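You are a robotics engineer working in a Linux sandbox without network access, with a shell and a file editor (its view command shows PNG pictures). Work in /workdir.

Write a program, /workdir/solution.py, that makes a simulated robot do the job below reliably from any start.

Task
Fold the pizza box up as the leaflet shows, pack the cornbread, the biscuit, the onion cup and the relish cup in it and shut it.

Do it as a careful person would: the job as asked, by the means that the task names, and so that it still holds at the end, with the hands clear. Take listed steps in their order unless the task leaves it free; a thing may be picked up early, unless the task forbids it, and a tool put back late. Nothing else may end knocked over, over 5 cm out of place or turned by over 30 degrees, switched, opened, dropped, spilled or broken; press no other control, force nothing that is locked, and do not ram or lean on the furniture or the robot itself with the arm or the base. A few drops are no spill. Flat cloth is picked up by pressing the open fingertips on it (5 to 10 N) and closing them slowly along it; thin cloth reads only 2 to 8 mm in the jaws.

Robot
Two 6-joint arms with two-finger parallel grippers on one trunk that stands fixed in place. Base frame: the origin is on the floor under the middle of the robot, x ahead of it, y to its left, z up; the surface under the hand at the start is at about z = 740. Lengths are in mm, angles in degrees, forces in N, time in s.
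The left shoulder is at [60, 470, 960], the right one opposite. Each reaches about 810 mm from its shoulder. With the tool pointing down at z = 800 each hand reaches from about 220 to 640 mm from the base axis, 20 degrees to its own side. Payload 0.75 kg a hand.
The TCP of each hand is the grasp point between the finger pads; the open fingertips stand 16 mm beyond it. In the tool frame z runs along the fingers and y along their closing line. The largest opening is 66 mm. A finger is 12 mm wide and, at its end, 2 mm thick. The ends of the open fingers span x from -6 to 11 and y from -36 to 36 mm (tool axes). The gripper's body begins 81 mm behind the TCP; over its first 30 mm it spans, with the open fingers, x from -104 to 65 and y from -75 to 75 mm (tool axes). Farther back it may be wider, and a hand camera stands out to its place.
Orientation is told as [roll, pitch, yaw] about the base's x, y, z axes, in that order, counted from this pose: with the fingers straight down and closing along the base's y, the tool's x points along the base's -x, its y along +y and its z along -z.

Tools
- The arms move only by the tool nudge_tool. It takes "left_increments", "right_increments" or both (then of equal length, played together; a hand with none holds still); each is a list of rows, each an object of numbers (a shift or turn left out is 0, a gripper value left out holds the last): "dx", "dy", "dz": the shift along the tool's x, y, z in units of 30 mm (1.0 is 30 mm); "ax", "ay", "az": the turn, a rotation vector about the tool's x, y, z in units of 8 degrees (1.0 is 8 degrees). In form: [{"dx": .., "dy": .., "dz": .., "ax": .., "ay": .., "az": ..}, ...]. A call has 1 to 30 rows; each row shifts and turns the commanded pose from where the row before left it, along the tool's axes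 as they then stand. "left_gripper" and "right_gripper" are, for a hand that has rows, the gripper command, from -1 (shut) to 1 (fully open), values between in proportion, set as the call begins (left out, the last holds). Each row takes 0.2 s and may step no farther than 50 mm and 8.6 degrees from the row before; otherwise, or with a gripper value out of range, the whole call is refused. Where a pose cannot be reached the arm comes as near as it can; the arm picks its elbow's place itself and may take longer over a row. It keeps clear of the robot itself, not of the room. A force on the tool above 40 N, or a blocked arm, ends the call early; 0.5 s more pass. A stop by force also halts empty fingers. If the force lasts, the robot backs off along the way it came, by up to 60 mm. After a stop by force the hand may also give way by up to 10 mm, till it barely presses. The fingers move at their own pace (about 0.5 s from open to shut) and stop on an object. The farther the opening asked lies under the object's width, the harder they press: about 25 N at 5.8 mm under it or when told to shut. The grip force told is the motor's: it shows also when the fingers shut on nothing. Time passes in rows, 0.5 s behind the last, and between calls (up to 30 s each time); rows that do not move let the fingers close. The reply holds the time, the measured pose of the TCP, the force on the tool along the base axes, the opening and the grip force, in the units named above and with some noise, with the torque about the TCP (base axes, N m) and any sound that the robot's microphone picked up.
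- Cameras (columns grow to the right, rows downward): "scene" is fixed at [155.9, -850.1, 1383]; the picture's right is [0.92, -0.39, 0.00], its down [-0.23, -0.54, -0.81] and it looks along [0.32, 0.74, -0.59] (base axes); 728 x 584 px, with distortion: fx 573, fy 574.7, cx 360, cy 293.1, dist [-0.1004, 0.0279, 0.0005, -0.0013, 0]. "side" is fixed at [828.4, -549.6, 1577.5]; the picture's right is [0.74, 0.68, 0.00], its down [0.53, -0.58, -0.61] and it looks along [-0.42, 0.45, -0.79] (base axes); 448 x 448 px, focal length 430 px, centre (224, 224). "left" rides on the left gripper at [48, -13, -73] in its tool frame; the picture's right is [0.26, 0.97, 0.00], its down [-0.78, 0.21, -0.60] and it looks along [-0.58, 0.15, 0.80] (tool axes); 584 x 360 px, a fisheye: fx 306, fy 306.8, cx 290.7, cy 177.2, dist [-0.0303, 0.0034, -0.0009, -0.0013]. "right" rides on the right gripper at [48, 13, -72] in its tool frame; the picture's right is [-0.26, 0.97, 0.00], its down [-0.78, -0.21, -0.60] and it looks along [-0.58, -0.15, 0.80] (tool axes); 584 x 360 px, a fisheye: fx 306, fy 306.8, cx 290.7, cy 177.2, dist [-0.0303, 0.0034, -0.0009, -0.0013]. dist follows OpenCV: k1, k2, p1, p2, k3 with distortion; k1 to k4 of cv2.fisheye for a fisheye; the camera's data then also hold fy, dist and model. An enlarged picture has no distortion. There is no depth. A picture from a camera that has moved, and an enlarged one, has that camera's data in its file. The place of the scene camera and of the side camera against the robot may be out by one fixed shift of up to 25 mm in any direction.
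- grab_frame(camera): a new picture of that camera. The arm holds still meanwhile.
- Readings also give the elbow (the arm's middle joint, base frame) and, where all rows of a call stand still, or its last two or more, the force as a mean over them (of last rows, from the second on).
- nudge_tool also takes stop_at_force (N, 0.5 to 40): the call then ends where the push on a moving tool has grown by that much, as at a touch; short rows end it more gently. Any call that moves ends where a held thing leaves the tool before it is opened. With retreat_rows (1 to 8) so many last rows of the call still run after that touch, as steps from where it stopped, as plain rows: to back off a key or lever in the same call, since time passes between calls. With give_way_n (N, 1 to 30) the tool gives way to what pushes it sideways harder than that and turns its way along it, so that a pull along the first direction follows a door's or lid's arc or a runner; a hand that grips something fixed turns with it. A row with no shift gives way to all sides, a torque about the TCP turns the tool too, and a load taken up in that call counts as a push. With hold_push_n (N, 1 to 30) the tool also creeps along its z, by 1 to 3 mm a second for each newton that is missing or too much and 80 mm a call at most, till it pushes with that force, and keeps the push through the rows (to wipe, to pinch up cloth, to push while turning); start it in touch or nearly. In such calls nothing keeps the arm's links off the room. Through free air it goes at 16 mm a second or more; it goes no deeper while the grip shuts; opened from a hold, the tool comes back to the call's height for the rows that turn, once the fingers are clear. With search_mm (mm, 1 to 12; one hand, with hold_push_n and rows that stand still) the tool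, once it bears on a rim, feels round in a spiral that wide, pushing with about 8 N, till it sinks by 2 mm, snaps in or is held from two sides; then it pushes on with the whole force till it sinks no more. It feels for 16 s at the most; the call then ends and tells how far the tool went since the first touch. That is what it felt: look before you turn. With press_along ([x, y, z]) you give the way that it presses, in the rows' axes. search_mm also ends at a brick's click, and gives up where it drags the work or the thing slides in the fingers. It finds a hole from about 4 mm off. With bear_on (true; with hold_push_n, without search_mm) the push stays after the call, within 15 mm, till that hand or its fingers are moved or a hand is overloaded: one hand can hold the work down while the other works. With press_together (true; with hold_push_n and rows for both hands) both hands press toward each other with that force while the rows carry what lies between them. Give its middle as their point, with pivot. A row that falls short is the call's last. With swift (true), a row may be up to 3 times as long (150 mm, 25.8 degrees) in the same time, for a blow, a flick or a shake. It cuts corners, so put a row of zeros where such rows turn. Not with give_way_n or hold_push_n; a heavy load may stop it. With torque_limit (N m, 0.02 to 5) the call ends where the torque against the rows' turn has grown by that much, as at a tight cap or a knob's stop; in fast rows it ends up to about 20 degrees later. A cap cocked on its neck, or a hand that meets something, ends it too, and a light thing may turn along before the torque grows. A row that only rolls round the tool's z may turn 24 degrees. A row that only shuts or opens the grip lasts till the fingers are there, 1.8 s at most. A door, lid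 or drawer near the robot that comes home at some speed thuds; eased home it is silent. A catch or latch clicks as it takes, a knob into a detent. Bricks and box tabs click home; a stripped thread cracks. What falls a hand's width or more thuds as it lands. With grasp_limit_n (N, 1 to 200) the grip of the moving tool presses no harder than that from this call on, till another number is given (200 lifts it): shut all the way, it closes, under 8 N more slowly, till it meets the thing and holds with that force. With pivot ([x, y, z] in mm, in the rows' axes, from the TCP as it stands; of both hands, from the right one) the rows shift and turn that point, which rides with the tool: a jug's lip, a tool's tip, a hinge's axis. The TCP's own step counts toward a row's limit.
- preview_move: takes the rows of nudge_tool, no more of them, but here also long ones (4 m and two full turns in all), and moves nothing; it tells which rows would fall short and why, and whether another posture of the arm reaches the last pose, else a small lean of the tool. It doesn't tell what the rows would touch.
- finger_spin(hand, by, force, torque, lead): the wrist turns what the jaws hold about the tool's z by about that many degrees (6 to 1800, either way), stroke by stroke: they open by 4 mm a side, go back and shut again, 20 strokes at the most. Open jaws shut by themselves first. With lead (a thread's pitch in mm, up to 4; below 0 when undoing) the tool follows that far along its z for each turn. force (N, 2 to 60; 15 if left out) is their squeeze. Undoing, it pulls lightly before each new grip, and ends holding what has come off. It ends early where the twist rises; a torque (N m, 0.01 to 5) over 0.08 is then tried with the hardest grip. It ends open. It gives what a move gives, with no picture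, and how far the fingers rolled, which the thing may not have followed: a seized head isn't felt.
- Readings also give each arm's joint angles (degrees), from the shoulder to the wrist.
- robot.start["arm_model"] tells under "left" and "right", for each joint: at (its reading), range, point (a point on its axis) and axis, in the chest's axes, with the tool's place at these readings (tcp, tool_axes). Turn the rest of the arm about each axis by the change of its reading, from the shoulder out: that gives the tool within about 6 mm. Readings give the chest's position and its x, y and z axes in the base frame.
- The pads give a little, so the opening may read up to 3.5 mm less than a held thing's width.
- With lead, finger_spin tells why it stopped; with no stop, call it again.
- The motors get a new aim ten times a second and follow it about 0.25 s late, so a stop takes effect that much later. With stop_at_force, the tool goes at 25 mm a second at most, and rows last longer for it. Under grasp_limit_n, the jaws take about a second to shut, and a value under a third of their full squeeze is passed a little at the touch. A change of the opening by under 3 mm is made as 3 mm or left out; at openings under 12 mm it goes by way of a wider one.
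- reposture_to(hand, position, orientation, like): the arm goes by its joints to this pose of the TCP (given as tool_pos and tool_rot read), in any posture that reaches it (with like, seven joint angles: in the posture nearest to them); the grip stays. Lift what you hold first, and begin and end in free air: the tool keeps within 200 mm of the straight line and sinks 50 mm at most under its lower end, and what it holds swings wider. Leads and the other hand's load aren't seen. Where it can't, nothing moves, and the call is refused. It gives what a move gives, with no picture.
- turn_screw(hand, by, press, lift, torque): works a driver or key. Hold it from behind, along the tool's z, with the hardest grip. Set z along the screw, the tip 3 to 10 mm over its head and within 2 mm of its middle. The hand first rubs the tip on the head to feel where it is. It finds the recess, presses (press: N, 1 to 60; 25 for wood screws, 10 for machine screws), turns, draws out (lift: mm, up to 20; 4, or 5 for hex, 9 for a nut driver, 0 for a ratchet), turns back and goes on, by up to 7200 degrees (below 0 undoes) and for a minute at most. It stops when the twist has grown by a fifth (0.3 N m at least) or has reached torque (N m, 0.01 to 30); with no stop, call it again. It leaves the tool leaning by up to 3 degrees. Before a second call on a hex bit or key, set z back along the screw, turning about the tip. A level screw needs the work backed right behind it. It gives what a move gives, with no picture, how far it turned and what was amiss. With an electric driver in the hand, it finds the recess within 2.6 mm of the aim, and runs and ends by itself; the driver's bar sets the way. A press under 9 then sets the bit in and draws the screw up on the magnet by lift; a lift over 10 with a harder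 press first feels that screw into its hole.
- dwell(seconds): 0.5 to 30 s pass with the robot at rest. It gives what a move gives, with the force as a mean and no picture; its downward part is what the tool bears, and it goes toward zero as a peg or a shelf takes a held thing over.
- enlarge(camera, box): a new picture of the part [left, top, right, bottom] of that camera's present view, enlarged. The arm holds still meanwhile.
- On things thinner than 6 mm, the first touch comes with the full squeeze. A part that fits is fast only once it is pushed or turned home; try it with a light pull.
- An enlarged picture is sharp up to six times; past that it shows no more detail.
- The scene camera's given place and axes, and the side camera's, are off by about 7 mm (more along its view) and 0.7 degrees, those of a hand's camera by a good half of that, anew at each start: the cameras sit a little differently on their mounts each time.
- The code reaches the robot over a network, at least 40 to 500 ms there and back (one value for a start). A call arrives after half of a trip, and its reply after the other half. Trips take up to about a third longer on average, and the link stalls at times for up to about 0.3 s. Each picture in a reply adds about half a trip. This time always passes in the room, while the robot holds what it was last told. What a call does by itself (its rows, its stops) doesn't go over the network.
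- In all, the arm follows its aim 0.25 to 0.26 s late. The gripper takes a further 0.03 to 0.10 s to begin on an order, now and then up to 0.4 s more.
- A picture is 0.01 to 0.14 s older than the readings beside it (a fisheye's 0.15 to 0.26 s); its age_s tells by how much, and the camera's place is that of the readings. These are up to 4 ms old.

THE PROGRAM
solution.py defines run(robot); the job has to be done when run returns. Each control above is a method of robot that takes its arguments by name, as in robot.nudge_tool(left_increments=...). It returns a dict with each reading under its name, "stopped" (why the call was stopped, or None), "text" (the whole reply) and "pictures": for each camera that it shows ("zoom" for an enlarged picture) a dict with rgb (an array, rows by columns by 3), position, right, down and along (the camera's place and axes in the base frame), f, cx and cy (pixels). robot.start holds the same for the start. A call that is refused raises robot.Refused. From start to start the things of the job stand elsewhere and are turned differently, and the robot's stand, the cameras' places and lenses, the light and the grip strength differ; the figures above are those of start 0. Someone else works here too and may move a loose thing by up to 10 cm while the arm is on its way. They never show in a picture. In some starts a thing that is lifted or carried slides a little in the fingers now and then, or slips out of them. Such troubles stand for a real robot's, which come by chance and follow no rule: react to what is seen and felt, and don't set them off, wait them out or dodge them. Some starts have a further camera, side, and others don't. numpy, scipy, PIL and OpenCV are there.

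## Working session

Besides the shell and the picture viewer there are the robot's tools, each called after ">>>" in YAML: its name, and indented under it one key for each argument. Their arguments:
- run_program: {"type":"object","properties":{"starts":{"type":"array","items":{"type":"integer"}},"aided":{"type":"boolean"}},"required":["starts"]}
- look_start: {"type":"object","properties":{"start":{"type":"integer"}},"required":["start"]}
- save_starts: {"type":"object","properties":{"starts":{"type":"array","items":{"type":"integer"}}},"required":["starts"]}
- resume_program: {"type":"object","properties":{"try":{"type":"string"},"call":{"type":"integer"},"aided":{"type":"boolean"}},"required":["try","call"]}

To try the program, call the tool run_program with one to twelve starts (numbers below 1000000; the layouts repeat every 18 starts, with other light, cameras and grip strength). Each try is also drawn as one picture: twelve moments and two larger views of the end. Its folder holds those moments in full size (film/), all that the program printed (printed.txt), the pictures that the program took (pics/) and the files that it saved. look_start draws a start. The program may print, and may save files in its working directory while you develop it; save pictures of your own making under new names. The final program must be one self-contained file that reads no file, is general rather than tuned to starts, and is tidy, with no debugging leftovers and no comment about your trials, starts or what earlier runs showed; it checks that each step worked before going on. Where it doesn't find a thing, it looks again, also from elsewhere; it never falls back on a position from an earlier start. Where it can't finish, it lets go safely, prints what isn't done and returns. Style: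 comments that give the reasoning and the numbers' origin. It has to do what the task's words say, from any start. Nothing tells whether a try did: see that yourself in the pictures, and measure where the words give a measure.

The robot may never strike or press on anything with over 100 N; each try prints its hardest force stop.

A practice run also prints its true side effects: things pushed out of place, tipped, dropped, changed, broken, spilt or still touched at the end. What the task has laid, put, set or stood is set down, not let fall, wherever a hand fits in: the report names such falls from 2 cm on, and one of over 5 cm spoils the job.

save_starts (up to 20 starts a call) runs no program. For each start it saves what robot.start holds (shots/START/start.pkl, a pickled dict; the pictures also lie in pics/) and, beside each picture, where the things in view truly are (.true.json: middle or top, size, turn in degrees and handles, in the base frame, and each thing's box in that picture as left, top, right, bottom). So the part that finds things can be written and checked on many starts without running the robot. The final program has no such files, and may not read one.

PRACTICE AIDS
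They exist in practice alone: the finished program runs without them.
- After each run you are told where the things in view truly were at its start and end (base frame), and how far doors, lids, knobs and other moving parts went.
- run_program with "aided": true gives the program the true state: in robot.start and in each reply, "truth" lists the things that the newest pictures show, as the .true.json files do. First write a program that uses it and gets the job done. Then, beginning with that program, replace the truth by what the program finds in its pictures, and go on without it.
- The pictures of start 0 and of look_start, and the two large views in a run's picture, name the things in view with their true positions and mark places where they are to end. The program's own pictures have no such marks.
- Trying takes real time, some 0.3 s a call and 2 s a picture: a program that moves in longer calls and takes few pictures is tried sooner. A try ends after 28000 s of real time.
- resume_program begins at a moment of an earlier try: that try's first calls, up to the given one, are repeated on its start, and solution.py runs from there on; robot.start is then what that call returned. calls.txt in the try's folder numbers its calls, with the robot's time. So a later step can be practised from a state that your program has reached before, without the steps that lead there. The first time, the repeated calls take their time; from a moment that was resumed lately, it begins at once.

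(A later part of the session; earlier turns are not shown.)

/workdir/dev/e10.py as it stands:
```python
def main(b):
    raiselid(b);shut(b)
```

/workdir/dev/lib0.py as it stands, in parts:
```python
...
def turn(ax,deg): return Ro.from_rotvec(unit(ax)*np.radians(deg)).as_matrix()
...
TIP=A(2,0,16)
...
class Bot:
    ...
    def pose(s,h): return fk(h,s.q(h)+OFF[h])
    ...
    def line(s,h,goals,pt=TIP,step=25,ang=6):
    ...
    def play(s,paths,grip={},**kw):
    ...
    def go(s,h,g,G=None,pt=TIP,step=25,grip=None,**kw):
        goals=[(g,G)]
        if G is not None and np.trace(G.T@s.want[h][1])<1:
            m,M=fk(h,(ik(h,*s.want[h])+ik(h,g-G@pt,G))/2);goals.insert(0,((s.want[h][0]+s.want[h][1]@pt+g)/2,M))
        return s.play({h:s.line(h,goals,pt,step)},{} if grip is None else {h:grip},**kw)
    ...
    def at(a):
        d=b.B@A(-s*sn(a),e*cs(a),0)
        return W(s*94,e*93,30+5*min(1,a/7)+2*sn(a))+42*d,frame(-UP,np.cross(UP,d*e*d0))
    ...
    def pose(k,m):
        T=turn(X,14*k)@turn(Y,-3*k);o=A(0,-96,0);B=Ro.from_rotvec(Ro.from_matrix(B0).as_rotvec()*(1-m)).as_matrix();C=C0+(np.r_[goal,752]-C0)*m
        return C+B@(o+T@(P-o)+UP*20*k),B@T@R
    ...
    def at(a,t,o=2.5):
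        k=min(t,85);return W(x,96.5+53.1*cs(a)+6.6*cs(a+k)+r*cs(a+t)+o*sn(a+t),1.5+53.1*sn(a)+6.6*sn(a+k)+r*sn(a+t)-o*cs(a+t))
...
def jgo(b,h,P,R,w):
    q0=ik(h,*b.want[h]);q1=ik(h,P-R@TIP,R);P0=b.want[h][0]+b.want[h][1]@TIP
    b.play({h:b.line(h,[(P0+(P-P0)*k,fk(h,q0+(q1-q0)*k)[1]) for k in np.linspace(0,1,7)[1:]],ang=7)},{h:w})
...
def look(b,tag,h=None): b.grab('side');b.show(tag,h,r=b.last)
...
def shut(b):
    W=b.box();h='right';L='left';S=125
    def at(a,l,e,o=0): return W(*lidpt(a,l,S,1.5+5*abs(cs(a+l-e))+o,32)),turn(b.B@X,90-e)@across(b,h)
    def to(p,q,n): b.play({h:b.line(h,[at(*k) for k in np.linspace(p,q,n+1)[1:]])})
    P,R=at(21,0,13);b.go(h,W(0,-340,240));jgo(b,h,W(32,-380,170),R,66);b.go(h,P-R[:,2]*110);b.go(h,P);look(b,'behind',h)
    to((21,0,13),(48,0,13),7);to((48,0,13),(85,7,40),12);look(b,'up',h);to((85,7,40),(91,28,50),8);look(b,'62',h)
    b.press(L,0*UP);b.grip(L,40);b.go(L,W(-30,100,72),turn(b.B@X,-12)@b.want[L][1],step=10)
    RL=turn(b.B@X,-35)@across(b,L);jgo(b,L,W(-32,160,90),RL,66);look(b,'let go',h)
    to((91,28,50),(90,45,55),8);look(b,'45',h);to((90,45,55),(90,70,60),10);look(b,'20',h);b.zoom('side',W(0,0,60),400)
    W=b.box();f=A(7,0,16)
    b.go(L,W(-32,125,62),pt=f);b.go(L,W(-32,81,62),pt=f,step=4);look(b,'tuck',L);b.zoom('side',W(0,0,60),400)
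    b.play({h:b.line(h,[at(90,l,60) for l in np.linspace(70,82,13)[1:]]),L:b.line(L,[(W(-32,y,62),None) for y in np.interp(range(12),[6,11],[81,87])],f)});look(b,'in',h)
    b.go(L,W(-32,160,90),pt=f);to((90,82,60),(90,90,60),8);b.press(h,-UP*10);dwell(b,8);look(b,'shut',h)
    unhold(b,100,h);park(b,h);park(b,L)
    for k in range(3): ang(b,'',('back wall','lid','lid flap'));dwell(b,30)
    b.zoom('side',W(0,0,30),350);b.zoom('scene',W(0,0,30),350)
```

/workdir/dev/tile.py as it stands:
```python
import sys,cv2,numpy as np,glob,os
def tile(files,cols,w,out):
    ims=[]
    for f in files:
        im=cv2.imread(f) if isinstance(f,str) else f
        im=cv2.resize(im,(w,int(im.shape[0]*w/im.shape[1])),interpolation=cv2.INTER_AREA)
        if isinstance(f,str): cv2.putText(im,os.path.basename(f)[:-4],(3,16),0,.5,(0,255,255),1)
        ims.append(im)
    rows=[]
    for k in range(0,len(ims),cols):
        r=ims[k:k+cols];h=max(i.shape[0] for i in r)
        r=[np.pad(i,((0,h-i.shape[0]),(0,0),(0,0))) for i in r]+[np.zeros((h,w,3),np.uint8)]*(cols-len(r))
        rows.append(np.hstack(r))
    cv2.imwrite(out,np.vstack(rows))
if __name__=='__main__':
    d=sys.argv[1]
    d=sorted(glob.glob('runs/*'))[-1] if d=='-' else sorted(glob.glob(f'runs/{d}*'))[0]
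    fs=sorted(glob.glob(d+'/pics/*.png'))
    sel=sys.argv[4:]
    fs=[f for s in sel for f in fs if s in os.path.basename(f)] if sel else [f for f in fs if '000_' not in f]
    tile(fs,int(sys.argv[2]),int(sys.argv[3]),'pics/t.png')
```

```bash
cd /workdir && cat dev/dry.py dev/body.py dev/build.py dev/p.sh dev/last.py dev/e9.py dev/e12.py dev/e10.py; sed -n '/^def main/,$p' runs/046_start0/solution.py;  sed -n '/^def main/,$p' runs/047_start0/solution.py; sed -n '/^def main/,$p' runs/049_start0/solution.py; sed -n '/^def main/,$p' runs/050_start0/solution.py
```

```text
import sys,json,os;sys.path.insert(0,'/workdir/dev')
from lib0 import *
n=sys.argv[1] if len(sys.argv)>1 else '0'
from body import *
from scipy.spatial import cKDTree
BODY={h:body(h) for h in SH};WID={h:66 for h in SH}
_=np.array([[x,y,z] for x in(-17,17) for y in(-75,0,75) for z in(-72,-100)]+[[62,y,-78] for y in(-20,20)]+[[x,y,z] for x in(-60,-104) for y in(-22,22) for z in(-95,-135)]+[[0,0,-140],[0,0,-200]],float)
class Fake:
    class Refused(Exception): pass
    def __init__(s):
        s.start=pickle.load(open(f'/workdir/shots/{n}/start.pkl','rb'));s.start['truth']=json.load(open(f'/workdir/shots/{n}/pics/000_scene.true.json'))['things']
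        if len(sys.argv)>2:
            for t in s.start['truth']:
                if t['name']=='pizza box': t['centre'][:2]=map(float,sys.argv[2:4])
        s.r=dict(s.start);s.c={};s.n=0
        for h in SH: q=ik(h,np.array(s.r[h+'_tool_pos']),rot(s.r[h+'_tool_rot']));s.c[h]=fk(h,q-sag(h,q))
        if 'STATE' in g: s.c=pickle.loads(g['STATE'])[0]
    def nudge_tool(s,**k):
        s.n+=1;s.r=dict(s.r);msg=set()
        for h in SH:
            if h+'_gripper' in k: WID[h]=33*(k[h+'_gripper']+1)
            for row in k.get(h+'_increments',[]):
                p,R=s.c[h];d=30*A(*[row.get(a,0) for a in('dx','dy','dz')]);w=8*A(*[row.get(a,0) for a in('ax','ay','az')])
                if np.linalg.norm(d)>50 or np.linalg.norm(w)>8.6: msg.add('STEP '+h)
                s.c[h]=(p+R@d,R@Ro.from_rotvec(np.radians(w)).as_matrix());q=ik(h,*s.c[h]);D=np.degrees(q)
                if D[1]>81 or D[2]<3 or D[4]>125 or D[4]<5 or abs(D[5])>174 or abs(D[3])>174: lim=D.round();msg.add('LIMIT '+h)
                p,R=fk(h,q+sag(h,q));s.r[h+'_tool_pos']=list(p);s.r[h+'_tool_rot']=list(Ro.from_matrix(R@R0).as_euler('xyz',degrees=True))
                Q=p+np.vstack([BODY[h],fingers(WID[h])])@R.T
                if Q[:len(BODY[h]),2].min()<735: msg.add('BODYLOW '+h)
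                if ((Q[:,0]<192)&(Q[:,2]<842)).any(): msg.add('PLATFORM '+h)
        Wn=g['BOT'].want;a,b=[Wn[h][0]+np.vstack([BODY[h],fingers(WID[h])])@Wn[h][1].T for h in SH];dd=cKDTree(a).query(b)[0];d=dd.min()
        if d<20: msg.add('CLOSE %d at %s L %s R %s'%(d,(b[dd.argmin()]-g['BOT'].C).round(),(Wn['left'][0]-g['BOT'].C).round(),(Wn['right'][0]-g['BOT'].C).round()))
        if msg: sys.stderr.write(f"{s.n} {msg} {lim if any('LIM' in m for m in msg) else ''}\n")
        return s.r
    def grab_frame(s,camera): s.n+=1;return s.r
    def preview_move(s,**k): return dict(text="")
    def dwell(s,seconds): return s.r
    def enlarge(s,camera,box): s.n+=1;return dict(s.r,pictures={'zoom':s.r['pictures'][camera]})
src=open('/workdir/solution.py').read();os.chdir('/tmp');g={}
import io,contextlib
with contextlib.redirect_stdout(sys.stdout if os.environ.get("V") else io.StringIO()): exec(src,g);g['run'](Fake())
print('dry ok')
import numpy as np
def blk(x0,x1,y0,y1,z0,z1,s=9):
    g=np.stack(np.meshgrid(*[np.linspace(a,b,max(2,int(abs(b-a)/s)+1)) for a,b in((x0,x1),(y0,y1),(z0,z1))],indexing='ij'),-1)
    m=np.ones(g.shape[:3],bool);m[1:-1,1:-1,1:-1]=0;return g[m]
def body(h):
    c=13 if h=='right' else -13
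    return np.vstack([blk(-20,20,-75,75,-72,-102),blk(-25,35,-30,30,-100,-140),blk(-108,-60,-22,22,-94,-140),blk(-60,-25,-12,12,-115,-135),blk(40,64,c-10,c+10,-68,-92),blk(-25,25,-28,28,-140,-220)])
def fingers(w):
    o=[]
    for d in np.arange(0,84,6):
        hw=min(5+.325*d,28);y0=.096*d;y1=min(1.7+.445*d,27)
        o+=[[2+x,sg*(w/2+y),16-d] for x in np.linspace(-hw,hw,5) for y in(y0,y1) for sg in(1,-1)]
    return np.array(o)
import sys,glob,pickle
s=open('/workdir/dev/lib0.py').read()+open(f'/workdir/dev/{sys.argv[1]}.py').read()
if len(sys.argv)>2:
    L=pickle.load(open(glob.glob(f'/workdir/runs/{sys.argv[2]}*/log.pkl')[0],'rb'));c=int(sys.argv[3])
    s+='\nCALL=%d\nSTATE=%r\n'%(c,[l for l in L if 'st' in l and l['n']<=c][-1]['st'])
open('/workdir/solution.py','w').write(s)
d=$(ls -d /workdir/runs/* | tail -1); grep -v '^$' $d/printed.txt
import glob,sys;sys.path.insert(0,'/workdir/dev')
from tile import tile
d=sorted(glob.glob('/workdir/runs/*'))[-1]
n=int(sys.argv[1]);f=sorted(glob.glob(d+'/pics/*%s.png'%(sys.argv[4] if len(sys.argv)>4 else '')))[-n:]
tile(f,int(sys.argv[2]),int(sys.argv[3]),'/workdir/pics/t.png')
def main(b):
    b.box();park(b,'left')
    side(b,1,26);side(b,-1,46)
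    b.grab('side')
    hold(b,66,194,az=-72,w=34,tilt=37,F=22)
    ear(b,-1,-1,150);ear(b,1,-1,150);ear(b,-1,1,145)
    park(b,'right',80);unhold(b,40);hold(b,-45,185)
    ear(b,1,1,145)
    park(b,'right');unhold(b,100);park(b,'left');W=b.box()
    b.zoom('side',W(0,0,20),420)
def clamp(b,x=-25):
    W=b.box();L='left';R=b.B@turn(Y,-8)@frame(-UP,Y)
    b.go(L,W(x-10,93,85),R,grip=50);b.go(L,W(x,93,22),step=10);b.grip(L,0);b.show('clamp',L)
    o=W(0,98,0);P=W(x,93,22);ax=b.B@X
    return lambda p:(o+turn(ax,-p)@(P-o),turn(ax,-p)@R)
def bend(b,O,c,u,n,r,al,top,tag):
    h='right'
    def at(t,sg,back=0):
        d=u*cs(t)+n*sn(t);z=-(d*sn(al)+c*cs(al));return O+d*r-z*back,frame(z,sg*(n*cs(t)-u*sn(t)))
    sg=min((1,-1),key=lambda s:max(abs(ik(h,at(t,s)[0],at(t,s)[1])[5]) for t in range(0,top,10)))
    for t in (0,40,80,top): print(np.degrees(ik(h,*at(t,sg))))
    P,R=at(0,sg,55);jgo(b,h,P+n*50,R,66);b.go(h,P,R);b.go(h,at(0,sg)[0],step=10);b.zoom('side',O,300);b.grip(h,0);b.show(tag+' pinch',h)
    b.play({h:b.line(h,[at(t,sg) for t in np.linspace(0,top,26)[1:]])});dwell(b,5);b.zoom('side',O,300);b.grab('side');b.show(tag+' max',h,r=b.last)
    b.play({h:b.line(h,[at(t,sg) for t in np.linspace(top,.52*top,10)[1:]])});b.grip(h,40);P,R=at(.52*top,sg,90);b.go(h,P+n*50);b.grab('side');b.show(tag+' set',r=b.last)
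def jgo(b,h,P,R,w):
    q0=ik(h,*b.want[h]);q1=ik(h,P-R@TIP,R);P0=b.want[h][0]+b.want[h][1]@TIP
    b.play({h:b.line(h,[(P0+(P-P0)*k,fk(h,q0+(q1-q0)*k)[1]) for k in np.linspace(0,1,7)[1:]],ang=7)},{h:w})
def main(b):
    L='left';pose=clamp(b);W=b.box()
    b.play({L:b.line(L,[pose(p) for p in np.linspace(0,36,13)[1:]])});b.press(L,-UP*10);b.grab('side');b.show('pitched',L,r=b.last);print(b.truth(b.last).get('lid flap'))
    T=turn(b.B@X,-30);o=W(0,98,0);V=lambda *p:o+T@(W(*p)-o);B=T@b.B;print(V(0,-355,1.5))
    for s in (-1,1): bend(b,V(s*86.3,-287,1.5),-B@Y,s*B@X,B@UP,23,26-4*s,122,'wing%d'%s)
    bend(b,V(0,-332,1.5),B@X,-B@Y,B@UP,22,90,115,'flap')
    b.press(L,0*UP);b.play({L:b.line(L,[pose(p) for p in np.linspace(36,0,13)[1:]])});b.grab('side');b.show('down',L,r=b.last)
def main(b):
    raiselid(b);shut(b)
def main(b):
    W=b.box();L='left'
    b.press(L,0*UP);b.grip(L,50);ang(b,'open');b.go(L,W(-78,95,90));ang(b,'free')
    R=turn(b.B@X,-40)@across(b,L);f=A(2+5+.325*14,0,2)
    b.go(L,W(0,91,90),R,f,grip=66);ang(b);b.go(L,W(0,91,60),pt=f,step=3);ang(b,'on')
    for F in (8,14,19,24,28): b.press(L,-A(0,0,1)*F,f);dwell(b,4);ang(b,'F%d'%F)
    unhold(b,40);ang(b,'off');dwell(b,10);ang(b)
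    park(b,L);unhold(b,90,'right');park(b,'right');dwell(b,20);b.zoom('side',W(50,90,4),70);ang(b)

CALL=193
STATE=b'\x80\x04\x95\xf7\x04\x00\x00\x00\x00\x00\x00(}\x94(\x8c\x04left\x94\x8c\x16numpy._core.multiarray\x94\x8c\x0c_reconstruct\x94\x93\x94\x8c\x05numpy\x94\x8c\x07ndarray\x94\x93\x94K\x00\x85\x94C\x01b\x94\x87\x94R\x94(K\x01K\x03\x85\x94h\x05\x8c\x05dtype\x94\x93\x94\x8c\x02f8\x94\x89\x88\x87\x94R\x94(K\x03\x8c\x01<\x94NNNJ\xff\xff\xff\xffJ\xff\xff\xff\xffK\x00t\x94b\x89C\x18?\x05\x11\xce\xb0\xb3t@\xde\xb14\x92\xf0^2\xc0\x91\x08s=\x94S\x88@\x94t\x94bh\x04h\x07K\x00\x85\x94h\t\x87\x94R\x94(K\x01K\x03K\x03\x86\x94h\x11\x89CH\xe3\x1b\x08m\xf2\xb5\xec\xbf\xd2\xdf<M\xa7E\x84\xbfc~\xa0\xe2iA\xdc?\xbcO\xc6\xf6\xfcK\x7f\xbf?\x90\xcf\xfa\x90\xff\xef?t\xc0,\x8d6:|?\x9dSW\xf8%B\xdc\xbf\xb0\xe0@pf\x04g?\xf3\xec+n-\xb6\xec\xbf\x94t\x94b\x86\x94\x8c\x05right\x94h\x04h\x07K\x00\x85\x94h\t\x87\x94R\x94(K\x01K\x03\x85\x94h\x0e\x8c\x02f8\x94\x89\x88\x87\x94R\x94(K\x03h\x12NNNJ\xff\xff\xff\xffJ\xff\xff\xff\xffK\x00t\x94b\x89C\x18t\x16\x16\xf0K\xfbw@h\xd2\xf4\xb42"g\xc0\x8fU\xc0.\xe3c\x87@\x94t\x94bh\x04h\x07K\x00\x85\x94h\t\x87\x94R\x94(K\x01K\x03K\x03\x86\x94h$\x89CH\xb5\x08l{p\x90\x93\xbf\xb36f\xc6\x8e\xf6\xef\xbfP\xb9\xdf\x7fx\x8b\xa6\xbfQ\xcb\xa6<\xf7\r\xed\xbf<\xcd &\x8d"R\xbf\x94\xcb\'\xde\xfc\xd1\xda?\x97\x06\xf4U\xdf\xca\xda\xbf\xe5U)c\xab\x91\xa8?\x8d\t\x04(8\x05\xed\xbf\x94t\x94b\x86\x94u}\x94(h\x01h\x04h\x07K\x00\x85\x94h\t\x87\x94R\x94(K\x01K\x03\x85\x94h$\x89C\x18\xe7\x86\x9a]\xad\xa9t@_\x93\x15Lu%=\xc0\xed\xb0}/\x1cY\x88@\x94t\x94bh\x04h\x07K\x00\x85\x94h\t\x87\x94R\x94(K\x01K\x03K\x03\x86\x94h$\x89CH\xd9\xb9\xe2\x1b\xcb\xfb\xeb\xbf,\xdd\x89+\x0b\xdf\x91?=(\x12:\xe9\x05\xdf?\x90\xf8\xba\xbd\xd8B\x8f?\x8a\xaf\xf5\x97\xc0\xfe\xef?\xb2K\x9b\xe2\x0cT\x81\xbf\xed\xa0\xef\xed\x1e\x07\xdf\xbf\x00\x00\x00\x00\x00\x00\x00\x00\xc69\xd3w\xe2\xfc\xeb\xbf\x94t\x94b\x86\x94h\x1dh\x04h\x07K\x00\x85\x94h\t\x87\x94R\x94(K\x01K\x03\x85\x94h\x0e\x8c\x02f8\x94\x89\x88\x87\x94R\x94(K\x03h\x12NNNJ\xff\xff\xff\xffJ\xff\xff\xff\xffK\x00t\x94b\x89C\x18\x11#\xba\x8a\xa1\xd2x@\x02y\xfaW\x01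 e\xc0\xb0\xbd\xdaa\x870\x88@\x94t\x94bh\x04h\x07K\x00\x85\x94h\t\x87\x94R\x94(K\x01K\x03K\x03\x86\x94hC\x89CH\xdc.\xac*\x0c\x8f\x8f\xbf\x8e\xaf\xf5\x97\xc0\xfe\xef\xbf\xc3T>\xad\xb4\xc7\x80?\x1a3\x88J\x01@\xec\xbf(\xdd\x89+\x0b\xdf\x91?x?\x9a\x8c\xa6\n\xde?{P$t\xd2\x0b\xde\xbf+\xb4S~\xe5\nx<\n\'mO\x1bA\xec\xbf\x94t\x94b\x86\x94u}\x94(h\x01h\x04h\x07K\x00\x85\x94h\t\x87\x94R\x94(K\x01K\x06\x85\x94h\x0e\x8c\x02f8\x94\x89\x88\x87\x94R\x94(K\x03h\x12NNNJ\xff\xff\xff\xffJ\xff\xff\xff\xffK\x00t\x94b\x89C0,\xa1\x07\xcfC(a?\x97\xff\x04\xd3\xdb;\x87\xbf9\x9dR\xa2F\xdf\x81?,\xa1\x07\xcfC(a?\xf5a\xb7\x03q\x98\\\xbf9\x9dR\xa2F\xdfq\xbf\x94t\x94bh\x1dh\x04h\x07K\x00\x85\x94h\t\x87\x94R\x94(K\x01K\x06\x85\x94hU\x89C0,\xa1\x07\xcfC(a\xbf\x97\xff\x04\xd3\xdb;\x87?r\x16/D\xab\x94|?,\xa1\x07\xcfC(a?\xf5a\xb7\x03q\x98\\\xbf9\x9dR\xa2F\xdfq\xbf\x94t\x94bu}\x94(h\x01h\x04h\x07K\x00\x85\x94h\t\x87\x94R\x94(K\x01K\x03\x85\x94h$\x89C\x18\x00\x00\x00\x00\x00\x00\x00\x00\x00\x00\x00\x00\x00\x00\x08@\x00\x00\x00\x00\x00\x00\x18\xc0\x94t\x94bh\x04h\x07K\x00\x85\x94h\t\x87\x94R\x94(K\x01K\x03\x85\x94h\x11\x89C\x18\x00\x00\x00\x00\x00\x00\x00@\x00\x00\x00\x00\x00\x00\x12\xc0\x00\x00\x00\x00\x00\x000@\x94t\x94b\x86\x94h\x1dh\x04h\x07K\x00\x85\x94h\t\x87\x94R\x94(K\x01K\x03\x85\x94hU\x89C\x18\x00\x00\x00\x00\x00\x00\x00\x00\x00\x00\x00\x00\x00\x00\x00\x00\x00\x00\x00\x00\x00\x008\xc0\x94t\x94bh\x04h\x07K\x00\x85\x94h\t\x87\x94R\x94(K\x01K\x03\x85\x94h$\x89C\x18\x00\x00\x00\x00\x00\x00\x00@\x00\x00\x00\x00\x00\x00\x00\x00\x00\x00\x00\x00\x00\x000@\x94t\x94b\x86\x94ut\x94.'
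def main(b):
    W=b.box();L='left';dwell(b,3);ang(b)
    p,R=b.want[L];f=lambda w:fing(R,-Y,w);P=p+R@f(9)
    b.press(L,A(0,13,-13),f(9));ang(b,'force')
    b.play({L:[(P-R@f(w),R,A(0,13,-13),f(w)) for w in (12,16,20,20)]},{L:20});ang(b,'eased');b.show('',L,f(20))
    dwell(b,3);ang(b)
    b.press(L,A(0,16,-18),f(20));dwell(b,3);ang(b,'more');b.show('',L,f(20))
    b.press(L,0*UP);b.grip(L,50);ang(b,'open')

CALL=168
STATE=b'\x80\x04\x95\xd5\x04\x00\x00\x00\x00\x00\x00(}\x94(\x8c\x04left\x94\x8c\x16numpy._core.multiarray\x94\x8c\x0c_reconstruct\x94\x93\x94\x8c\x05numpy\x94\x8c\x07ndarray\x94\x93\x94K\x00\x85\x94C\x01b\x94\x87\x94R\x94(K\x01K\x03\x85\x94h\x05\x8c\x05dtype\x94\x93\x94\x8c\x02f8\x94\x89\x88\x87\x94R\x94(K\x03\x8c\x01<\x94NNNJ\xff\xff\xff\xffJ\xff\xff\xff\xffK\x00t\x94b\x89C\x18\xac\x04A\xbf\xf4\xaet@\xff1\t\xf7w\t:\xc0\xf2\xa4\xfdhz\x85\x88@\x94t\x94bh\x04h\x07K\x00\x85\x94h\t\x87\x94R\x94(K\x01K\x03K\x03\x86\x94h\x11\x89CH\\4X\x9bU\x8c\xec\xbf\xb9\x92\xcd\x8cH\xcbr?R\x16\xd2K\x8a\xe9\xdc?k\x169\xa6hzw\xbf_\xbf\x9b\xf4\xf9\xfd\xef?]\xdd\x02RB\xfd\x95\xbfE=\xd1\x81S\xe9\xdc\xbf\xcc\xe0\xbeg\xd7D\x96\xbf\xb4C\x82IP\x8a\xec\xbf\x94t\x94b\x86\x94\x8c\x05right\x94h\x04h\x07K\x00\x85\x94h\t\x87\x94R\x94(K\x01K\x03\x85\x94h\x11\x89C\x18t\x16\x16\xf0K\xfbw@h\xd2\xf4\xb42"g\xc0\x8fU\xc0.\xe3c\x87@\x94t\x94bh\x04h\x07K\x00\x85\x94h\t\x87\x94R\x94(K\x01K\x03K\x03\x86\x94h\x11\x89CH\xb5\x08l{p\x90\x93\xbf\xb36f\xc6\x8e\xf6\xef\xbfP\xb9\xdf\x7fx\x8b\xa6\xbfQ\xcb\xa6<\xf7\r\xed\xbf<\xcd &\x8d"R\xbf\x94\xcb\'\xde\xfc\xd1\xda?\x97\x06\xf4U\xdf\xca\xda\xbf\xe5U)c\xab\x91\xa8?\x8d\t\x04(8\x05\xed\xbf\x94t\x94b\x86\x94u}\x94(h\x01h\x04h\x07K\x00\x85\x94h\t\x87\x94R\x94(K\x01K\x03\x85\x94h\x11\x89C\x18\xe7\x86\x9a]\xad\xa9t@_\x93\x15Lu%=\xc0\xed\xb0}/\x1cY\x88@\x94t\x94bh\x04h\x07K\x00\x85\x94h\t\x87\x94R\x94(K\x01K\x03K\x03\x86\x94h\x11\x89CH\xd9\xb9\xe2\x1b\xcb\xfb\xeb\xbf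,\xdd\x89+\x0b\xdf\x91?=(\x12:\xe9\x05\xdf?\x90\xf8\xba\xbd\xd8B\x8f?\x8a\xaf\xf5\x97\xc0\xfe\xef?\xb2K\x9b\xe2\x0cT\x81\xbf\xed\xa0\xef\xed\x1e\x07\xdf\xbf\x00\x00\x00\x00\x00\x00\x00\x00\xc69\xd3w\xe2\xfc\xeb\xbf\x94t\x94b\x86\x94h\x1dh\x04h\x07K\x00\x85\x94h\t\x87\x94R\x94(K\x01K\x03\x85\x94h\x0e\x8c\x02f8\x94\x89\x88\x87\x94R\x94(K\x03h\x12NNNJ\xff\xff\xff\xffJ\xff\xff\xff\xffK\x00t\x94b\x89C\x18\x11#\xba\x8a\xa1\xd2x@\x02y\xfaW\x01 e\xc0\xb0\xbd\xdaa\x870\x88@\x94t\x94bh\x04h\x07K\x00\x85\x94h\t\x87\x94R\x94(K\x01K\x03K\x03\x86\x94h?\x89CH\xdc.\xac*\x0c\x8f\x8f\xbf\x8e\xaf\xf5\x97\xc0\xfe\xef\xbf\xc3T>\xad\xb4\xc7\x80?\x1a3\x88J\x01@\xec\xbf(\xdd\x89+\x0b\xdf\x91?x?\x9a\x8c\xa6\n\xde?{P$t\xd2\x0b\xde\xbf+\xb4S~\xe5\nx<\n\'mO\x1bA\xec\xbf\x94t\x94b\x86\x94u}\x94(h\x01h\x04h\x07K\x00\x85\x94h\t\x87\x94R\x94(K\x01K\x06\x85\x94h\x0e\x8c\x02f8\x94\x89\x88\x87\x94R\x94(K\x03h\x12NNNJ\xff\xff\xff\xffJ\xff\xff\xff\xffK\x00t\x94b\x89C0,\xa1\x07\xcfC(a?\x97\xff\x04\xd3\xdb;\x87\xbf9\x9dR\xa2F\xdf\x81?,\xa1\x07\xcfC(a?\xf5a\xb7\x03q\x98\\\xbf9\x9dR\xa2F\xdfq\xbf\x94t\x94bh\x1dh\x04h\x07K\x00\x85\x94h\t\x87\x94R\x94(K\x01K\x06\x85\x94hQ\x89C0,\xa1\x07\xcfC(a\xbf\x97\xff\x04\xd3\xdb;\x87?r\x16/D\xab\x94|?,\xa1\x07\xcfC(a?\xf5a\xb7\x03q\x98\\\xbf9\x9dR\xa2F\xdfq\xbf\x94t\x94bu}\x94(h\x01h\x04h\x07K\x00\x85\x94h\t\x87\x94R\x94(K\x01K\x03\x85\x94h\x11\x89C\x18\x00\x00\x00\x00\x00\x00\x00\x00\x00\x00\x00\x00\x00\x00\x00\x00\x00\x00\x00\x00\x00\x00\x10\xc0\x94t\x94bh\x04h\x07K\x00\x85\x94h\t\x87\x94R\x94(K\x01K\x03\x85\x94h\x11\x89C\x18\x00\x00\x00\x00\x00\x00\x00@\x00\x00\x00\x00\x00\x00\x00\x80\x00\x00\x00\x00\x00\x000@\x94t\x94b\x86\x94h\x1dh\x04h\x07K\x00\x85\x94h\t\x87\x94R\x94(K\x01K\x03\x85\x94hQ\x89C\x18\x00\x00\x00\x00\x00\x00\x00\x00\x00\x00\x00\x00\x00\x00\x00\x00\x00\x00\x00\x00\x00\x008\xc0\x94t\x94bh\x04h\x07K\x00\x85\x94h\t\x87\x94R\x94(K\x01K\x03\x85\x94h\x11\x89C\x18\x00\x00\x00\x00\x00\x00\x00@\x00\x00\x00\x00\x00\x00\x00\x00\x00\x00\x00\x00\x00\x000@\x94t\x94b\x86\x94ut\x94.'
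def main(b):
    L='left';b.C=A(382,-120,752);b.B=Rz(np.radians(-1));W=lambda *p:b.C+b.B@A(*p)
    R=b.B@turn(Y,-8)@frame(-UP,Y);o=W(0,98,0);P=W(-25,93,22);ax=b.B@X;pose=lambda p:(o+turn(ax,-p)@(P-o),turn(ax,-p)@R)
    T=turn(b.B@X,-30);V=lambda *p:o+T@(W(*p)-o);B=T@b.B
    for s in (-1,1): bend(b,V(s*86.3,-291,1.5),-B@Y,s*B@X,B@UP,26,27-4*s,128,'wing%d'%s)
    bend(b,V(0,-332,1.5),B@X,-B@Y,B@UP,22,90,135,'flap')
    b.press(L,-UP*3);b.play({L:b.line(L,[pose(p) for p in np.linspace(36,-1,13)[1:]])});b.press(L,-UP*8);b.grab('side');b.show('down',L,r=b.last)
    for s in (1,-1): W=b.box();chord(b,W(s*86.3,-250,0),-s*b.B@X,158,tag='ch%d'%s)
    b.grab('side');b.show('end',r=b.last)

CALL=221
STATE=b'\x80\x04\x95\x19\x05\x00\x00\x00\x00\x00\x00(}\x94(\x8c\x04left\x94\x8c\x16numpy._core.multiarray\x94\x8c\x0c_reconstruct\x94\x93\x94\x8c\x05numpy\x94\x8c\x07ndarray\x94\x93\x94K\x00\x85\x94C\x01b\x94\x87\x94R\x94(K\x01K\x03\x85\x94h\x05\x8c\x05dtype\x94\x93\x94\x8c\x02f8\x94\x89\x88\x87\x94R\x94(K\x03\x8c\x01<\x94NNNJ\xff\xff\xff\xffJ\xff\xff\xff\xffK\x00t\x94b\x89C\x18\xdeu\x91\x99\xb4\x9ev@\xb0\xa5\xe8\xc3/\xa3\x1e@\xd73\xa5zH\x80\x88@\x94t\x94bh\x04h\x07K\x00\x85\x94h\t\x87\x94R\x94(K\x01K\x03K\x03\x86\x94h\x11\x89CH\xc2\x17\xe0\x01\xe7\xb3\xef\xbfTp\xef\x99\x88\\\x85?\x94K\xcf\xf2\xddZ\xc1?x\x19\x94\xe0^\x02\xb2\xbf6D-\xad\xf2\x0b\xea?\x8aT&\x01\xe6s\xe2\xbfD\xa1\xc7\xba\xcb\xca\xbd\xbf\xea!F\x85\'\x96\xe2\xbf\xe1\xb9\x08$\xff\xc7\xe9\xbf\x94t\x94b\x86\x94\x8c\x05right\x94h\x04h\x07K\x00\x85\x94h\t\x87\x94R\x94(K\x01K\x03\x85\x94h\x0e\x8c\x02f8\x94\x89\x88\x87\x94R\x94(K\x03h\x12NNNJ\xff\xff\xff\xffJ\xff\xff\xff\xffK\x00t\x94b\x89C\x18-\xb9D\xfb\xff\xc0t@\x97\x00\x86\xca\x89\xdfz\xc0\x169P/p \x8e@\x94t\x94bh\x04h\x07K\x00\x85\x94h\t\x87\x94R\x94(K\x01K\x03K\x03\x86\x94h$\x89CH:?\x9a\xaf\x1c\xc9\xef\xbf\x87H\xb2\xbc+\x89\xbd\xbf^\x97\xfdBr?{?"\xf7Z\xad\x83\x83\xbd\xbf\xc6d<c\xc4\xc8\xef?\xff\xb2\x9e\xfd\x01\xe6\x88?[@\xda\xcb\x9ag\x80\xbf\xa0b\x99E5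)\x87?R=\xa7\x9a6\xff\xef\xbf\x94t\x94b\x86\x94u}\x94(h\x01h\x04h\x07K\x00\x85\x94h\t\x87\x94R\x94(K\x01K\x03\x85\x94h\x11\x89C\x18\xfcl\xa1a\x9dlv@\xa0V\xe1\xfe\xd6\xb6\t\xc0\xee.\xc7\x0c?\x8e\x88@\x94t\x94bh\x04h\x07K\x00\x85\x94h\t\x87\x94R\x94(K\x01K\x03K\x03\x86\x94h\x11\x89CH\xe6\xc1\x01j\xbc\xba\xef\xbf\xcb\xa7.{\x93\xea\x8c?\x12\xe24\xa7\xdb\x82\xc0?\xba\xdf\x10Z\xa7\x83\xb0\xbf\xad\x00\xdc3u\xe2\xe9?\xf4\xb2\xe2\x93r\xb3\xe2\xbfN+9\xdb\xeb\xd2\xbc\xbf^Zu\x04#\xcf\xe2\xbf :\t\x1b\xf8\xa2\xe9\xbf\x94t\x94b\x86\x94h\x1dh\x04h\x07K\x00\x85\x94h\t\x87\x94R\x94(K\x01K\x03\x85\x94h$\x89C\x18\xcc\xfc\x04\x8e\xa7\xbft@$\xab.yO\xdbz\xc0\x00\x00\x00\x00\x00\xf0\x8d@\x94t\x94bh\x04h\x07K\x00\x85\x94h\t\x87\x94R\x94(K\x01K\x03K\x03\x86\x94h\x0e\x8c\x02f8\x94\x89\x88\x87\x94R\x94(K\x03h\x12NNNJ\xff\xff\xff\xffJ\xff\xff\xff\xffK\x00t\x94b\x89CH\x87\xcb\xfc\x04\x8e\xa7\xef\xbf\x0coSE\x1b\xc2\xc2\xbf\xf3\xb5\x00\xcf {\xac\xbc\x0coSE\x1b\xc2\xc2\xbf\x83\xcb\xfc\x04\x8e\xa7\xef?\xb8\xfb\x04\x9a\x1b\xb5\x8e\xbcf\xb4l\xf6/0\xb0<\x10Y/\xa6\xc7\xfe\x9e\xbc\x01\x00\x00\x00\x00\x00\xf0\xbf\x94t\x94b\x86\x94u}\x94(h\x01h\x04h\x07K\x00\x85\x94h\t\x87\x94R\x94(K\x01K\x06\x85\x94h\x0e\x8c\x02f8\x94\x89\x88\x87\x94R\x94(K\x03h\x12NNNJ\xff\xff\xff\xffJ\xff\xff\xff\xffK\x00t\x94b\x89C0,\xa1\x07\xcfC(a?\x97\xff\x04\xd3\xdb;\x87\xbf9\x9dR\xa2F\xdf\x81?,\xa1\x07\xcfC(a\xbf\xf5a\xb7\x03q\x98\\\xbf9\x9dR\xa2F\xdfq?\x94t\x94bh\x1dh\x04h\x07K\x00\x85\x94h\t\x87\x94R\x94(K\x01K\x06\x85\x94hU\x89C0,\xa1\x07\xcfC(a\xbf\x97\xff\x04\xd3\xdb;\x87\xbfr\xb2\xe6\xbc\xebAx?,\xa1\x07\xcfC(a\xbf\xf5a\xb7\x03q\x98\\?9\x9dR\xa2F\xdfq?\x94t\x94bu}\x94(h\x01h\x04h\x07K\x00\x85\x94h\t\x87\x94R\x94(K\x01K\x03\x85\x94h\x0e\x8c\x02f8\x94\x89\x88\x87\x94R\x94(K\x03h\x12NNNJ\xff\xff\xff\xffJ\xff\xff\xff\xffK\x00t\x94b\x89C\x18\x00\x00\x00\x00\x00\x00\x00\x00\x00\x00\x00\x00\x00\x00\x00\x00\x00\x00\x00\x00\x00\x00$\xc0\x94t\x94bh\x04h\x07K\x00\x85\x94h\t\x87\x94R\x94(K\x01K\x03\x85\x94h\x11\x89C\x18\x00\x00\x00\x00\x00\x00\x00@\x00\x00\x00\x00\x00\x00\x00\x00\x00\x00\x00\x00\x00\x000@\x94t\x94b\x86\x94h\x1dh\x04h\x07K\x00\x85\x94h\t\x87\x94R\x94(K\x01K\x03\x85\x94hU\x89C\x18\x00\x00\x00\x00\x00\x00\x00\x00\x00\x00\x00\x00\x00\x00\x00\x00\x00\x00\x00\x00\x00\x00\x00\x00\x94t\x94bh\x04h\x07K\x00\x85\x94h\t\x87\x94R\x94(K\x01K\x03\x85\x94h$\x89C\x18\x00\x00\x00\x00\x00\x00\x00@\x00\x00\x00\x00\x00\x00\x00\x00\x00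\x00\x00\x00\x00\x000@\x94t\x94b\x86\x94ut\x94.'
def main(b):
    W=b.box();h='right';L='left';p,R=b.want[h];f=fing(R,-X,15);P=p+R@f
    b.go(h,P,turn(b.B@Y,30)@R,fing(R,-X,66),6,66);b.press(h,0*UP);b.go(h,P+UP*80,turn(b.B@Y,48)@R,fing(R,-X,66))
    chord(b,W(-86.3,-250,0),b.B@X,158,tag='ch');look(b,'chorded')
    b.press(L,0*UP);p,R=b.want[L];b.go(L,p+R@TIP+A(10,58,0),step=8);b.press(L,-UP*10);look(b,'moved')
    raiselid(b);shut(b)

CALL=275
STATE=b'\x80\x04\x95\xd5\x04\x00\x00\x00\x00\x00\x00(}\x94(\x8c\x04left\x94\x8c\x16numpy._core.multiarray\x94\x8c\x0c_reconstruct\x94\x93\x94\x8c\x05numpy\x94\x8c\x07ndarray\x94\x93\x94K\x00\x85\x94C\x01b\x94\x87\x94R\x94(K\x01K\x03\x85\x94h\x05\x8c\x05dtype\x94\x93\x94\x8c\x02f8\x94\x89\x88\x87\x94R\x94(K\x03\x8c\x01<\x94NNNJ\xff\xff\xff\xffJ\xff\xff\xff\xffK\x00t\x94b\x89C\x18EN\xebveDv@kdP\x87J\xb9:\xc09A\xc0\xd1\xad\x87\x88@\x94t\x94bh\x04h\x07K\x00\x85\x94h\t\x87\x94R\x94(K\x01K\x03K\x03\x86\x94h\x11\x89CH#>8N\xea\xd4\xef\xbf\xeb6\\\xbf-\xc1\x92?\x8c}N\xc4f\xcc\xb9?\xbb\xeb\xd4\xa9%\xb4\x92?6\x05\x1d\n\xa0\xfe\xef?Q\xe7\xa0^O3W\xbf\xf9-t!\xfe\xcc\xb9\xbf1\xb5N\xa8dQ<?\x9f@\xd2\xc1I\xd6\xef\xbf\x94t\x94b\x86\x94\x8c\x05right\x94h\x04h\x07K\x00\x85\x94h\t\x87\x94R\x94(K\x01K\x03\x85\x94h\x11\x89C\x18\x81ZmZK\x7fy@\x02D\xd0\xd8\xa3\x12w\xc0\xd4M\x82\xed\x03\xb8\x87@\x94t\x94bh\x04h\x07K\x00\x85\x94h\t\x87\x94R\x94(K\x01K\x03K\x03\x86\x94h\x11\x89CH0t \x86\x03\x96\xca\xbf\xb3 \x85\xbcVx\xe6\xbf\x13\x1e/\x84\xeb\xca\xe5?}\xd4WxM\x00\xef\xbf\xc5\r&<1K\xaa?h\xb9\xb6\xbe\xcc\n\xcf\xbfj\xdd\nH$R\xc1?)D\xa6\xb0m\xb9\xe6\xbf\x02K&\xda+\x1c\xe6\xbf\x94t\x94b\x86\x94u}\x94(h\x01h\x04h\x07K\x00\x85\x94h\t\x87\x94R\x94(K\x01K\x03\x85\x94h\x11\x89C\x18\xf2\xb1\xde\xc7\xe7ev@\x92\xea`B\xef<;\xc0)\x95\xa0\x8d<\xb0\x88@\x94t\x94bh\x04h\x07K\x00\x85\x94h\t\x87\x94R\x94(K\x01K\x03K\x03\x86\x94h\x11\x89CH\xa4\xf7\xd1v\xb1\xae\xef\xbf&\xdc\xf7\xc9X\xde\x91?\x83\xa7\xcf\xf7\x9c\xd9\xc1?\xa6\xe5\xbcI%/\x94?\xb2\x82_<\x81\xfd\xef?R\xd9i\x936j\x8e?o\x02\xe8\xc6\xba\xcf\xc1\xbf\x1f\xdd\x89+\x0b\xdf\x91?s\x11\xe9\\\n\xaf\xef\xbf\x94t\x94b\x86\x94h\x1dh\x04h\x07K\x00\x85\x94h\t\x87\x94R\x94(K\x01K\x03\x85\x94h\x11\x89C\x18\xcf\x05"E20z@V\xf5\xdc\xbd\x91\x95v\xc0\xffo1\xf5\xbb(\x88@\x94t\x94bh\x04h\x07K\x00\x85\x94h\t\x87\x94R\x94(K\x01K\x03K\x03\x86\x94h\x11\x89CH\xe5\x03n\xfc\x8b\xf5\xc5\xbf\xffub\xdd\xaeh\xe5\xbfZ\xf3\xd1$-$\xe7?RU\xa4\xb4\x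ac5\xef\xbf\xa6V\x16{\x9a\xea\x87?20\x9b\xfe\x83;\xcc\xbf\x99\xe4\xc5\xc7\xaf\xce\xc1?\xc1\xbe3\xa8\xd7\xc7\xe7\xbfS\xfa\xcb\xcd\xbb\xf1\xe4\xbf\x94t\x94b\x86\x94u}\x94(h\x01h\x04h\x07K\x00\x85\x94h\t\x87\x94R\x94(K\x01K\x06\x85\x94h\x0e\x8c\x02f8\x94\x89\x88\x87\x94R\x94(K\x03h\x12NNNJ\xff\xff\xff\xffJ\xff\xff\xff\xffK\x00t\x94b\x89C0,\xa1\x07\xcfC(a\xbf\x97\xff\x04\xd3\xdb;\x87?9\x9dR\xa2F\xdf\x81\xbf,\xa1\x07\xcfC(a?\xf5a\xb7\x03q\x98\\?9\x9dR\xa2F\xdfq\xbf\x94t\x94bh\x1dh\x04h\x07K\x00\x85\x94h\t\x87\x94R\x94(K\x01K\x06\x85\x94hM\x89C0,\xa1\x07\xcfC(a?\x97\xff\x04\xd3\xdb;\x87?9\x9dR\xa2F\xdf\x81?,\xa1\x07\xcfC(a\xbf\xf5a\xb7\x03q\x98\\?9\x9dR\xa2F\xdfq?\x94t\x94bu}\x94(h\x01h\x04h\x07K\x00\x85\x94h\t\x87\x94R\x94(K\x01K\x03\x85\x94h\x0e\x8c\x02f8\x94\x89\x88\x87\x94R\x94(K\x03h\x12NNNJ\xff\xff\xff\xffJ\xff\xff\xff\xffK\x00t\x94b\x89C\x18\x00\x00\x00\x00\x00\x00\x00\x00\x00\x00\x00\x00\x00\x00\x00\x00\x00\x00\x00\x00\x00\x00 \xc0\x94t\x94bh\x04h\x07K\x00\x85\x94h\t\x87\x94R\x94(K\x01K\x03\x85\x94h\x11\x89C\x18\x00\x00\x00\x00\x00\x00\x00@\x00\x00\x00\x00\x00\x00\x00\x00\x00\x00\x00\x00\x00\x000@\x94t\x94b\x86\x94h\x1dh\x04h\x07K\x00\x85\x94h\t\x87\x94R\x94(K\x01K\x03\x85\x94h\x11\x89C\x18\x00\x00\x00\x00\x00\x00\x00\x80\x00\x00\x00\x00\x00\x00\x00\x80\x00\x00\x00\x00\x00\x00*\xc0\x94t\x94bh\x04h\x07K\x00\x85\x94h\t\x87\x94R\x94(K\x01K\x03\x85\x94h\x11\x89C\x18\x00\x00\x00\x00\x00\x00\x00@\xe9\xc3\xe6\xa7\xda\xbe\x1f@\x00\x00\x00\x00\x00\x000@\x94t\x94b\x86\x94ut\x94.'
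```

```bash
cd /workdir && python3 dev/build.py e10 050 303 && python3 dev/dry.py 0 390 -60 | cut -c1-200 | grep -v '^$' | head -80
```

```text
dry ok6 {'LIMIT right', 'CLOSE 2 at [-50.  98. 256.] L [-22.  91.  38.] R [-28.  12. 225.]'} [ 60.  72.   1. -20. 133.  50.]
8 {'LIMIT right'} [ 57.  62.  13. -21. 129.  48.]
```

```bash
cd /workdir && python3 - <<'E'
s=open('dev/lib0.py').read()
s=s.replace("""    P,R=at(21,0,13);b.go(h,W(0,-340,240));jgo(b,h,W(32,-380,170),R,66);b.go(h,P-R[:,2]*110);b.go(h,P);look(b,'behind',h)
""","""    p,Q=b.want[L];P0=p+Q@TIP;o=W(0,98,0);pose=lambda a:(o+turn(b.B@X,-a)@(P0-o),turn(b.B@X,-a)@Q)
    P,R=at(21,0,13);b.go(h,W(0,-340,150));jgo(b,h,W(32,-380,130),R,66);b.go(h,P-R[:,2]*110)
    b.play({L:b.line(L,[pose(a) for a in np.linspace(0,24,9)[1:]])});b.go(h,P);look(b,'behind',h)
    b.play({L:b.line(L,[pose(a) for a in np.linspace(24,0,9)[1:]])});look(b,'lowered',h)
""")
open('dev/lib0.py','w').write(s)
open('dev/e10.py','w').write("def main(b):\n    shut(b)\n")
E
python3 dev/build.py e10 050 303 && python3 dev/dry.py 0 390 -60 | cut -c1-200 | grep -v '^$' | head -80
```

```text
dry ok
```

>>> resume_program:
  try: "050_start0"
  call: 303
  aided: true

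```text
start 0: the program ran to its end; ended at 907 s after 47 calls; force stops 0; side effects: none; picture: runs/051_start0/film.png
truly, at the start (base frame, mm): pizza box middle [452.0, -150.0, 753.0], turned -179.0 degrees; cornbread middle [334.0, 158.0, 770.0], turned -68.0 degrees; pizza box inside top [452.0, -151.0, 755.0], turned -179.0 degrees; biscuit middle [406.0, 170.0, 769.0], turned 103.0 degrees; onion cup middle [490.0, 164.0, 766.0], turned 91.0 degrees; relish cup middle [569.0, 165.0, 766.0], turned 91.0 degrees; sheet pan middle [435.0, 220.0, 757.0], turned 126.0 degrees; pizza box right side middle [334.0, -151.0, 753.0], turned to 0.0 degrees (shut 90.0, open 0.0); pizza box right front ear middle [333.0, -29.0, 753.0], turned to -0.0 degrees (shut 90.0, open 0.0); black packing board middle [453.0, -171.0, 746.0], turned -89.0 degrees; pizza box front wall middle [451.0, -26.0, 753.0], turned to -0.0 degrees (shut 90.0, open 0.0); pizza box right back ear middle [336.0, -274.0, 753.0], turned to 0.0 degrees (shut 90.0, open 0.0); pizza box inner wall middle [450.0, 33.0, 753.0], turned to 0.0 degrees (shut 90.0, open 0.0); pizza box wall top middle [451.0, 3.0, 753.0], turned to -0.0 degrees (shut 90.0, open 0.0); pizza box back wall middle [454.0, -273.0, 753.0], turned to -0.0 degrees (shut 90.0, open 0.0); pizza box left side middle [570.0, -148.0, 753.0], turned to 0.0 degrees (shut 90.0, open 0.0)
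truly, at the end (base frame, mm): pizza box middle [419.0, 33.0, 753.0], turned -170.0 degrees; cornbread middle [325.0, 189.0, 770.0], turned -75.0 degrees; biscuit middle [398.0, 192.0, 769.0], turned 95.0 degrees; onion cup middle [488.0, 173.0, 766.0], turned 92.0 degrees; relish cup middle [569.0, 165.0, 766.0], turned 91.0 degrees; pizza box wall top middle [403.0, 125.0, 807.0], turned to 89.2 degrees (shut 90.0, open 0.0); pizza box right front ear middle [341.0, 114.0, 780.0], turned to 89.6 degrees (shut 90.0, open 0.0); pizza box front wall middle [402.0, 128.0, 780.0], turned to 89.5 degrees (shut 90.0, open 0.0); pizza box inner wall middle [404.0, 121.0, 780.0], turned to 90.1 degrees (shut 90.0, open 0.0); sheet pan middle [432.0, 239.0, 757.0], turned 118.0 degrees; pizza box right side middle [329.0, 17.0, 780.0], turned to 89.3 degrees (shut 90.0, open 0.0); pizza box lid flap middle [436.0, -60.0, 978.0], turned to 80.7 degrees (shut 90.0, open 0.0); pizza box left side middle [510.0, 49.0, 780.0], turned to 89.3 degrees (shut 90.0, open 0.0); pizza box right lid wing middle [352.0, -83.0, 887.0], turned to 91.2 degrees (shut 90.0, open 0.0); pizza box lid middle [441.0, -89.0, 885.0], turned to 44.8 degrees (shut 90.0, open 0.0); pizza box left lid wing middle [521.0, -53.0, 887.0], turned to 94.7 degrees (shut 90.0, open 0.0)
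truly, parts that move: pizza box right side turns from 90 (shut) to 0 (open) degrees: 0 at the start, 0 to 89.3 on the way, 89.3 at the end; pizza box right front ear turns from 90 (shut) to 0 (open) degrees: -0 at the start, -0 to 90 on the way, 89.6 at the end; pizza box front wall turns from 90 (shut) to 0 (open) degrees: -0 at the start, -0 to 90.4 on the way, 89.5 at the end; pizza box right back ear turns from 90 (shut) to 0 (open) degrees: 0 at the start, 0 to 84.9 on the way, 84.9 at the end; pizza box inner wall turns from 90 (shut) to 0 (open) degrees: 0 at the start, 0 to 90.1 on the way, 90.1 at the end; pizza box wall top turns from 90 (shut) to 0 (open) degrees: -0 at the start, -0 to 90.5 on the way, 89.2 at the end; pizza box back wall turns from 90 (shut) to 0 (open) degrees: -0 at the start, -0 to 90.5 on the way, 90.5 at the end; pizza box left side turns from 90 (shut) to 0 (open) degrees: 0 at the start, 0 to 89.3 on the way, 89.3 at the end
```

```bash
cd /workdir && sh dev/p.sh | cut -c1-260; python3 dev/last.py 15 5 330
```

```text
309 behind box [386.0, -50.0, 788.0] 178.0 t21 iw=90 fw=90 wt=90 nfe=90 lid=-1 ffe=90 lf=80 fwg=95 ns=89 fs=89 | tip [  28.  -265.9   59.2] lag [-4.  -0.2 -0.2] F [ 2.3 -0.3  2.6] o 65.9
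311 lowered box [389.0, -58.0, 753.0] 179.0 t0 iw=90 fw=90 wt=90 nfe=90 lf=80 lid=10 fwg=95 ffe=90 ns=89 nw=91 | tip [  28.1 -265.9   58.3] lag [-3.9 -0.3 -1.1] F [ 1.5 -1.2  0.8] o 65.8
314 up box [390.0, -58.0, 753.0] 179.0 t0 iw=90 fw=90 wt=90 nfe=90 lid=11 lf=80 fwg=95 ffe=90 ns=89 nw=91 | tip [  31.5 -103.2  181.4] lag [-0.6 -1.6  1.7] F [-7.7 -4.1  0.2] o 65.9
316 62 box [390.0, -59.0, 753.0] 179.0 t0 iw=90 fw=90 wt=90 nfe=90 lid=27 fwg=95 lf=80 ffe=90 ns=89 nw=91 | tip [ 31.6 -40.7 162.5] lag [-0.5 -2.7 -3.2] F [-7.9 -7.8  0.6] o 65.9
321 let go box [392.0, -16.0, 753.0] 179.0 t0 lid=18 wt=89 fwg=95 lf=80 nfe=90 fw=90 iw=90 nw=91 ffe=90 bw=84 | tip [ 32.7 -39.  163. ] lag [ 0.6 -0.9 -2.7] F [-5.2 -5.2  0.2] o 65.9
323 45 box [403.0, -8.0, 753.0] -174.0 t0 lid=23 wt=89 fw=90 nfe=90 iw=90 fwg=95 lf=80 nw=91 ffe=90 bw=90 | tip [ 33.4 -12.7 142.5] lag [ 1.3 -2.8 -2.4] F [-7.7 -7.5  0. ] o 65.8
325 20 box [405.0, -6.0, 753.0] -173.0 t0 lid=57 wt=89 lf=80 fw=90 nfe=90 iw=90 fwg=95 bw=90 nw=91 fbe=90 | tip [31.4 21.  99.3] lag [-0.5  1.  -0.5] F [-8.1 -7.6  1.9] o 66.0
329 tuck box [406.0, -6.0, 753.0] -173.0 t0 lid=57 wt=89 nfe=90 iw=90 fw=90 lf=88 fwg=95 bw=90 ffe=90 nw=91 | tip [-30.8  80.8  61.5] lag [ 1.3  4.  -3.4] F [-6.3  7.9  0.9] o 65.9
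332 in box [427.0, 30.0, 753.0] -170.0 t0 lid=66 nfe=90 wt=89 iw=90 lf=127 fw=90 fwg=95 nw=91 ns=89 bw=90 fs=89 | tip [47.5 16.  93.5] lag [16.6 -8.7 17.9] F [-1.3 -9.7 16.2] o 66.0
337 shut box [424.0, 35.0, 753.0] -169.0 t0 lid=76 lf=94 wt=89 fwg=95 nfe=90 fw=89 iw=90 fs=89 bw=90 nw=91 fbe=90 | tip [41.7 28.5 81.2] lag [ 9.6  1.4 22.4] F [-2.6 -5.5 26.9] o 65.8
342  813.8 [nan, 44.8, 80.7]  66.0 [-5.1, 6.5, -2.5]
344  844.7 [nan, 44.8, 80.7]  66.0 [-1.3, 1.6, 0.5]
346  875.6 [nan, 44.8, 80.7]  66.0 [-0.6, 0.4, -0.1]
```

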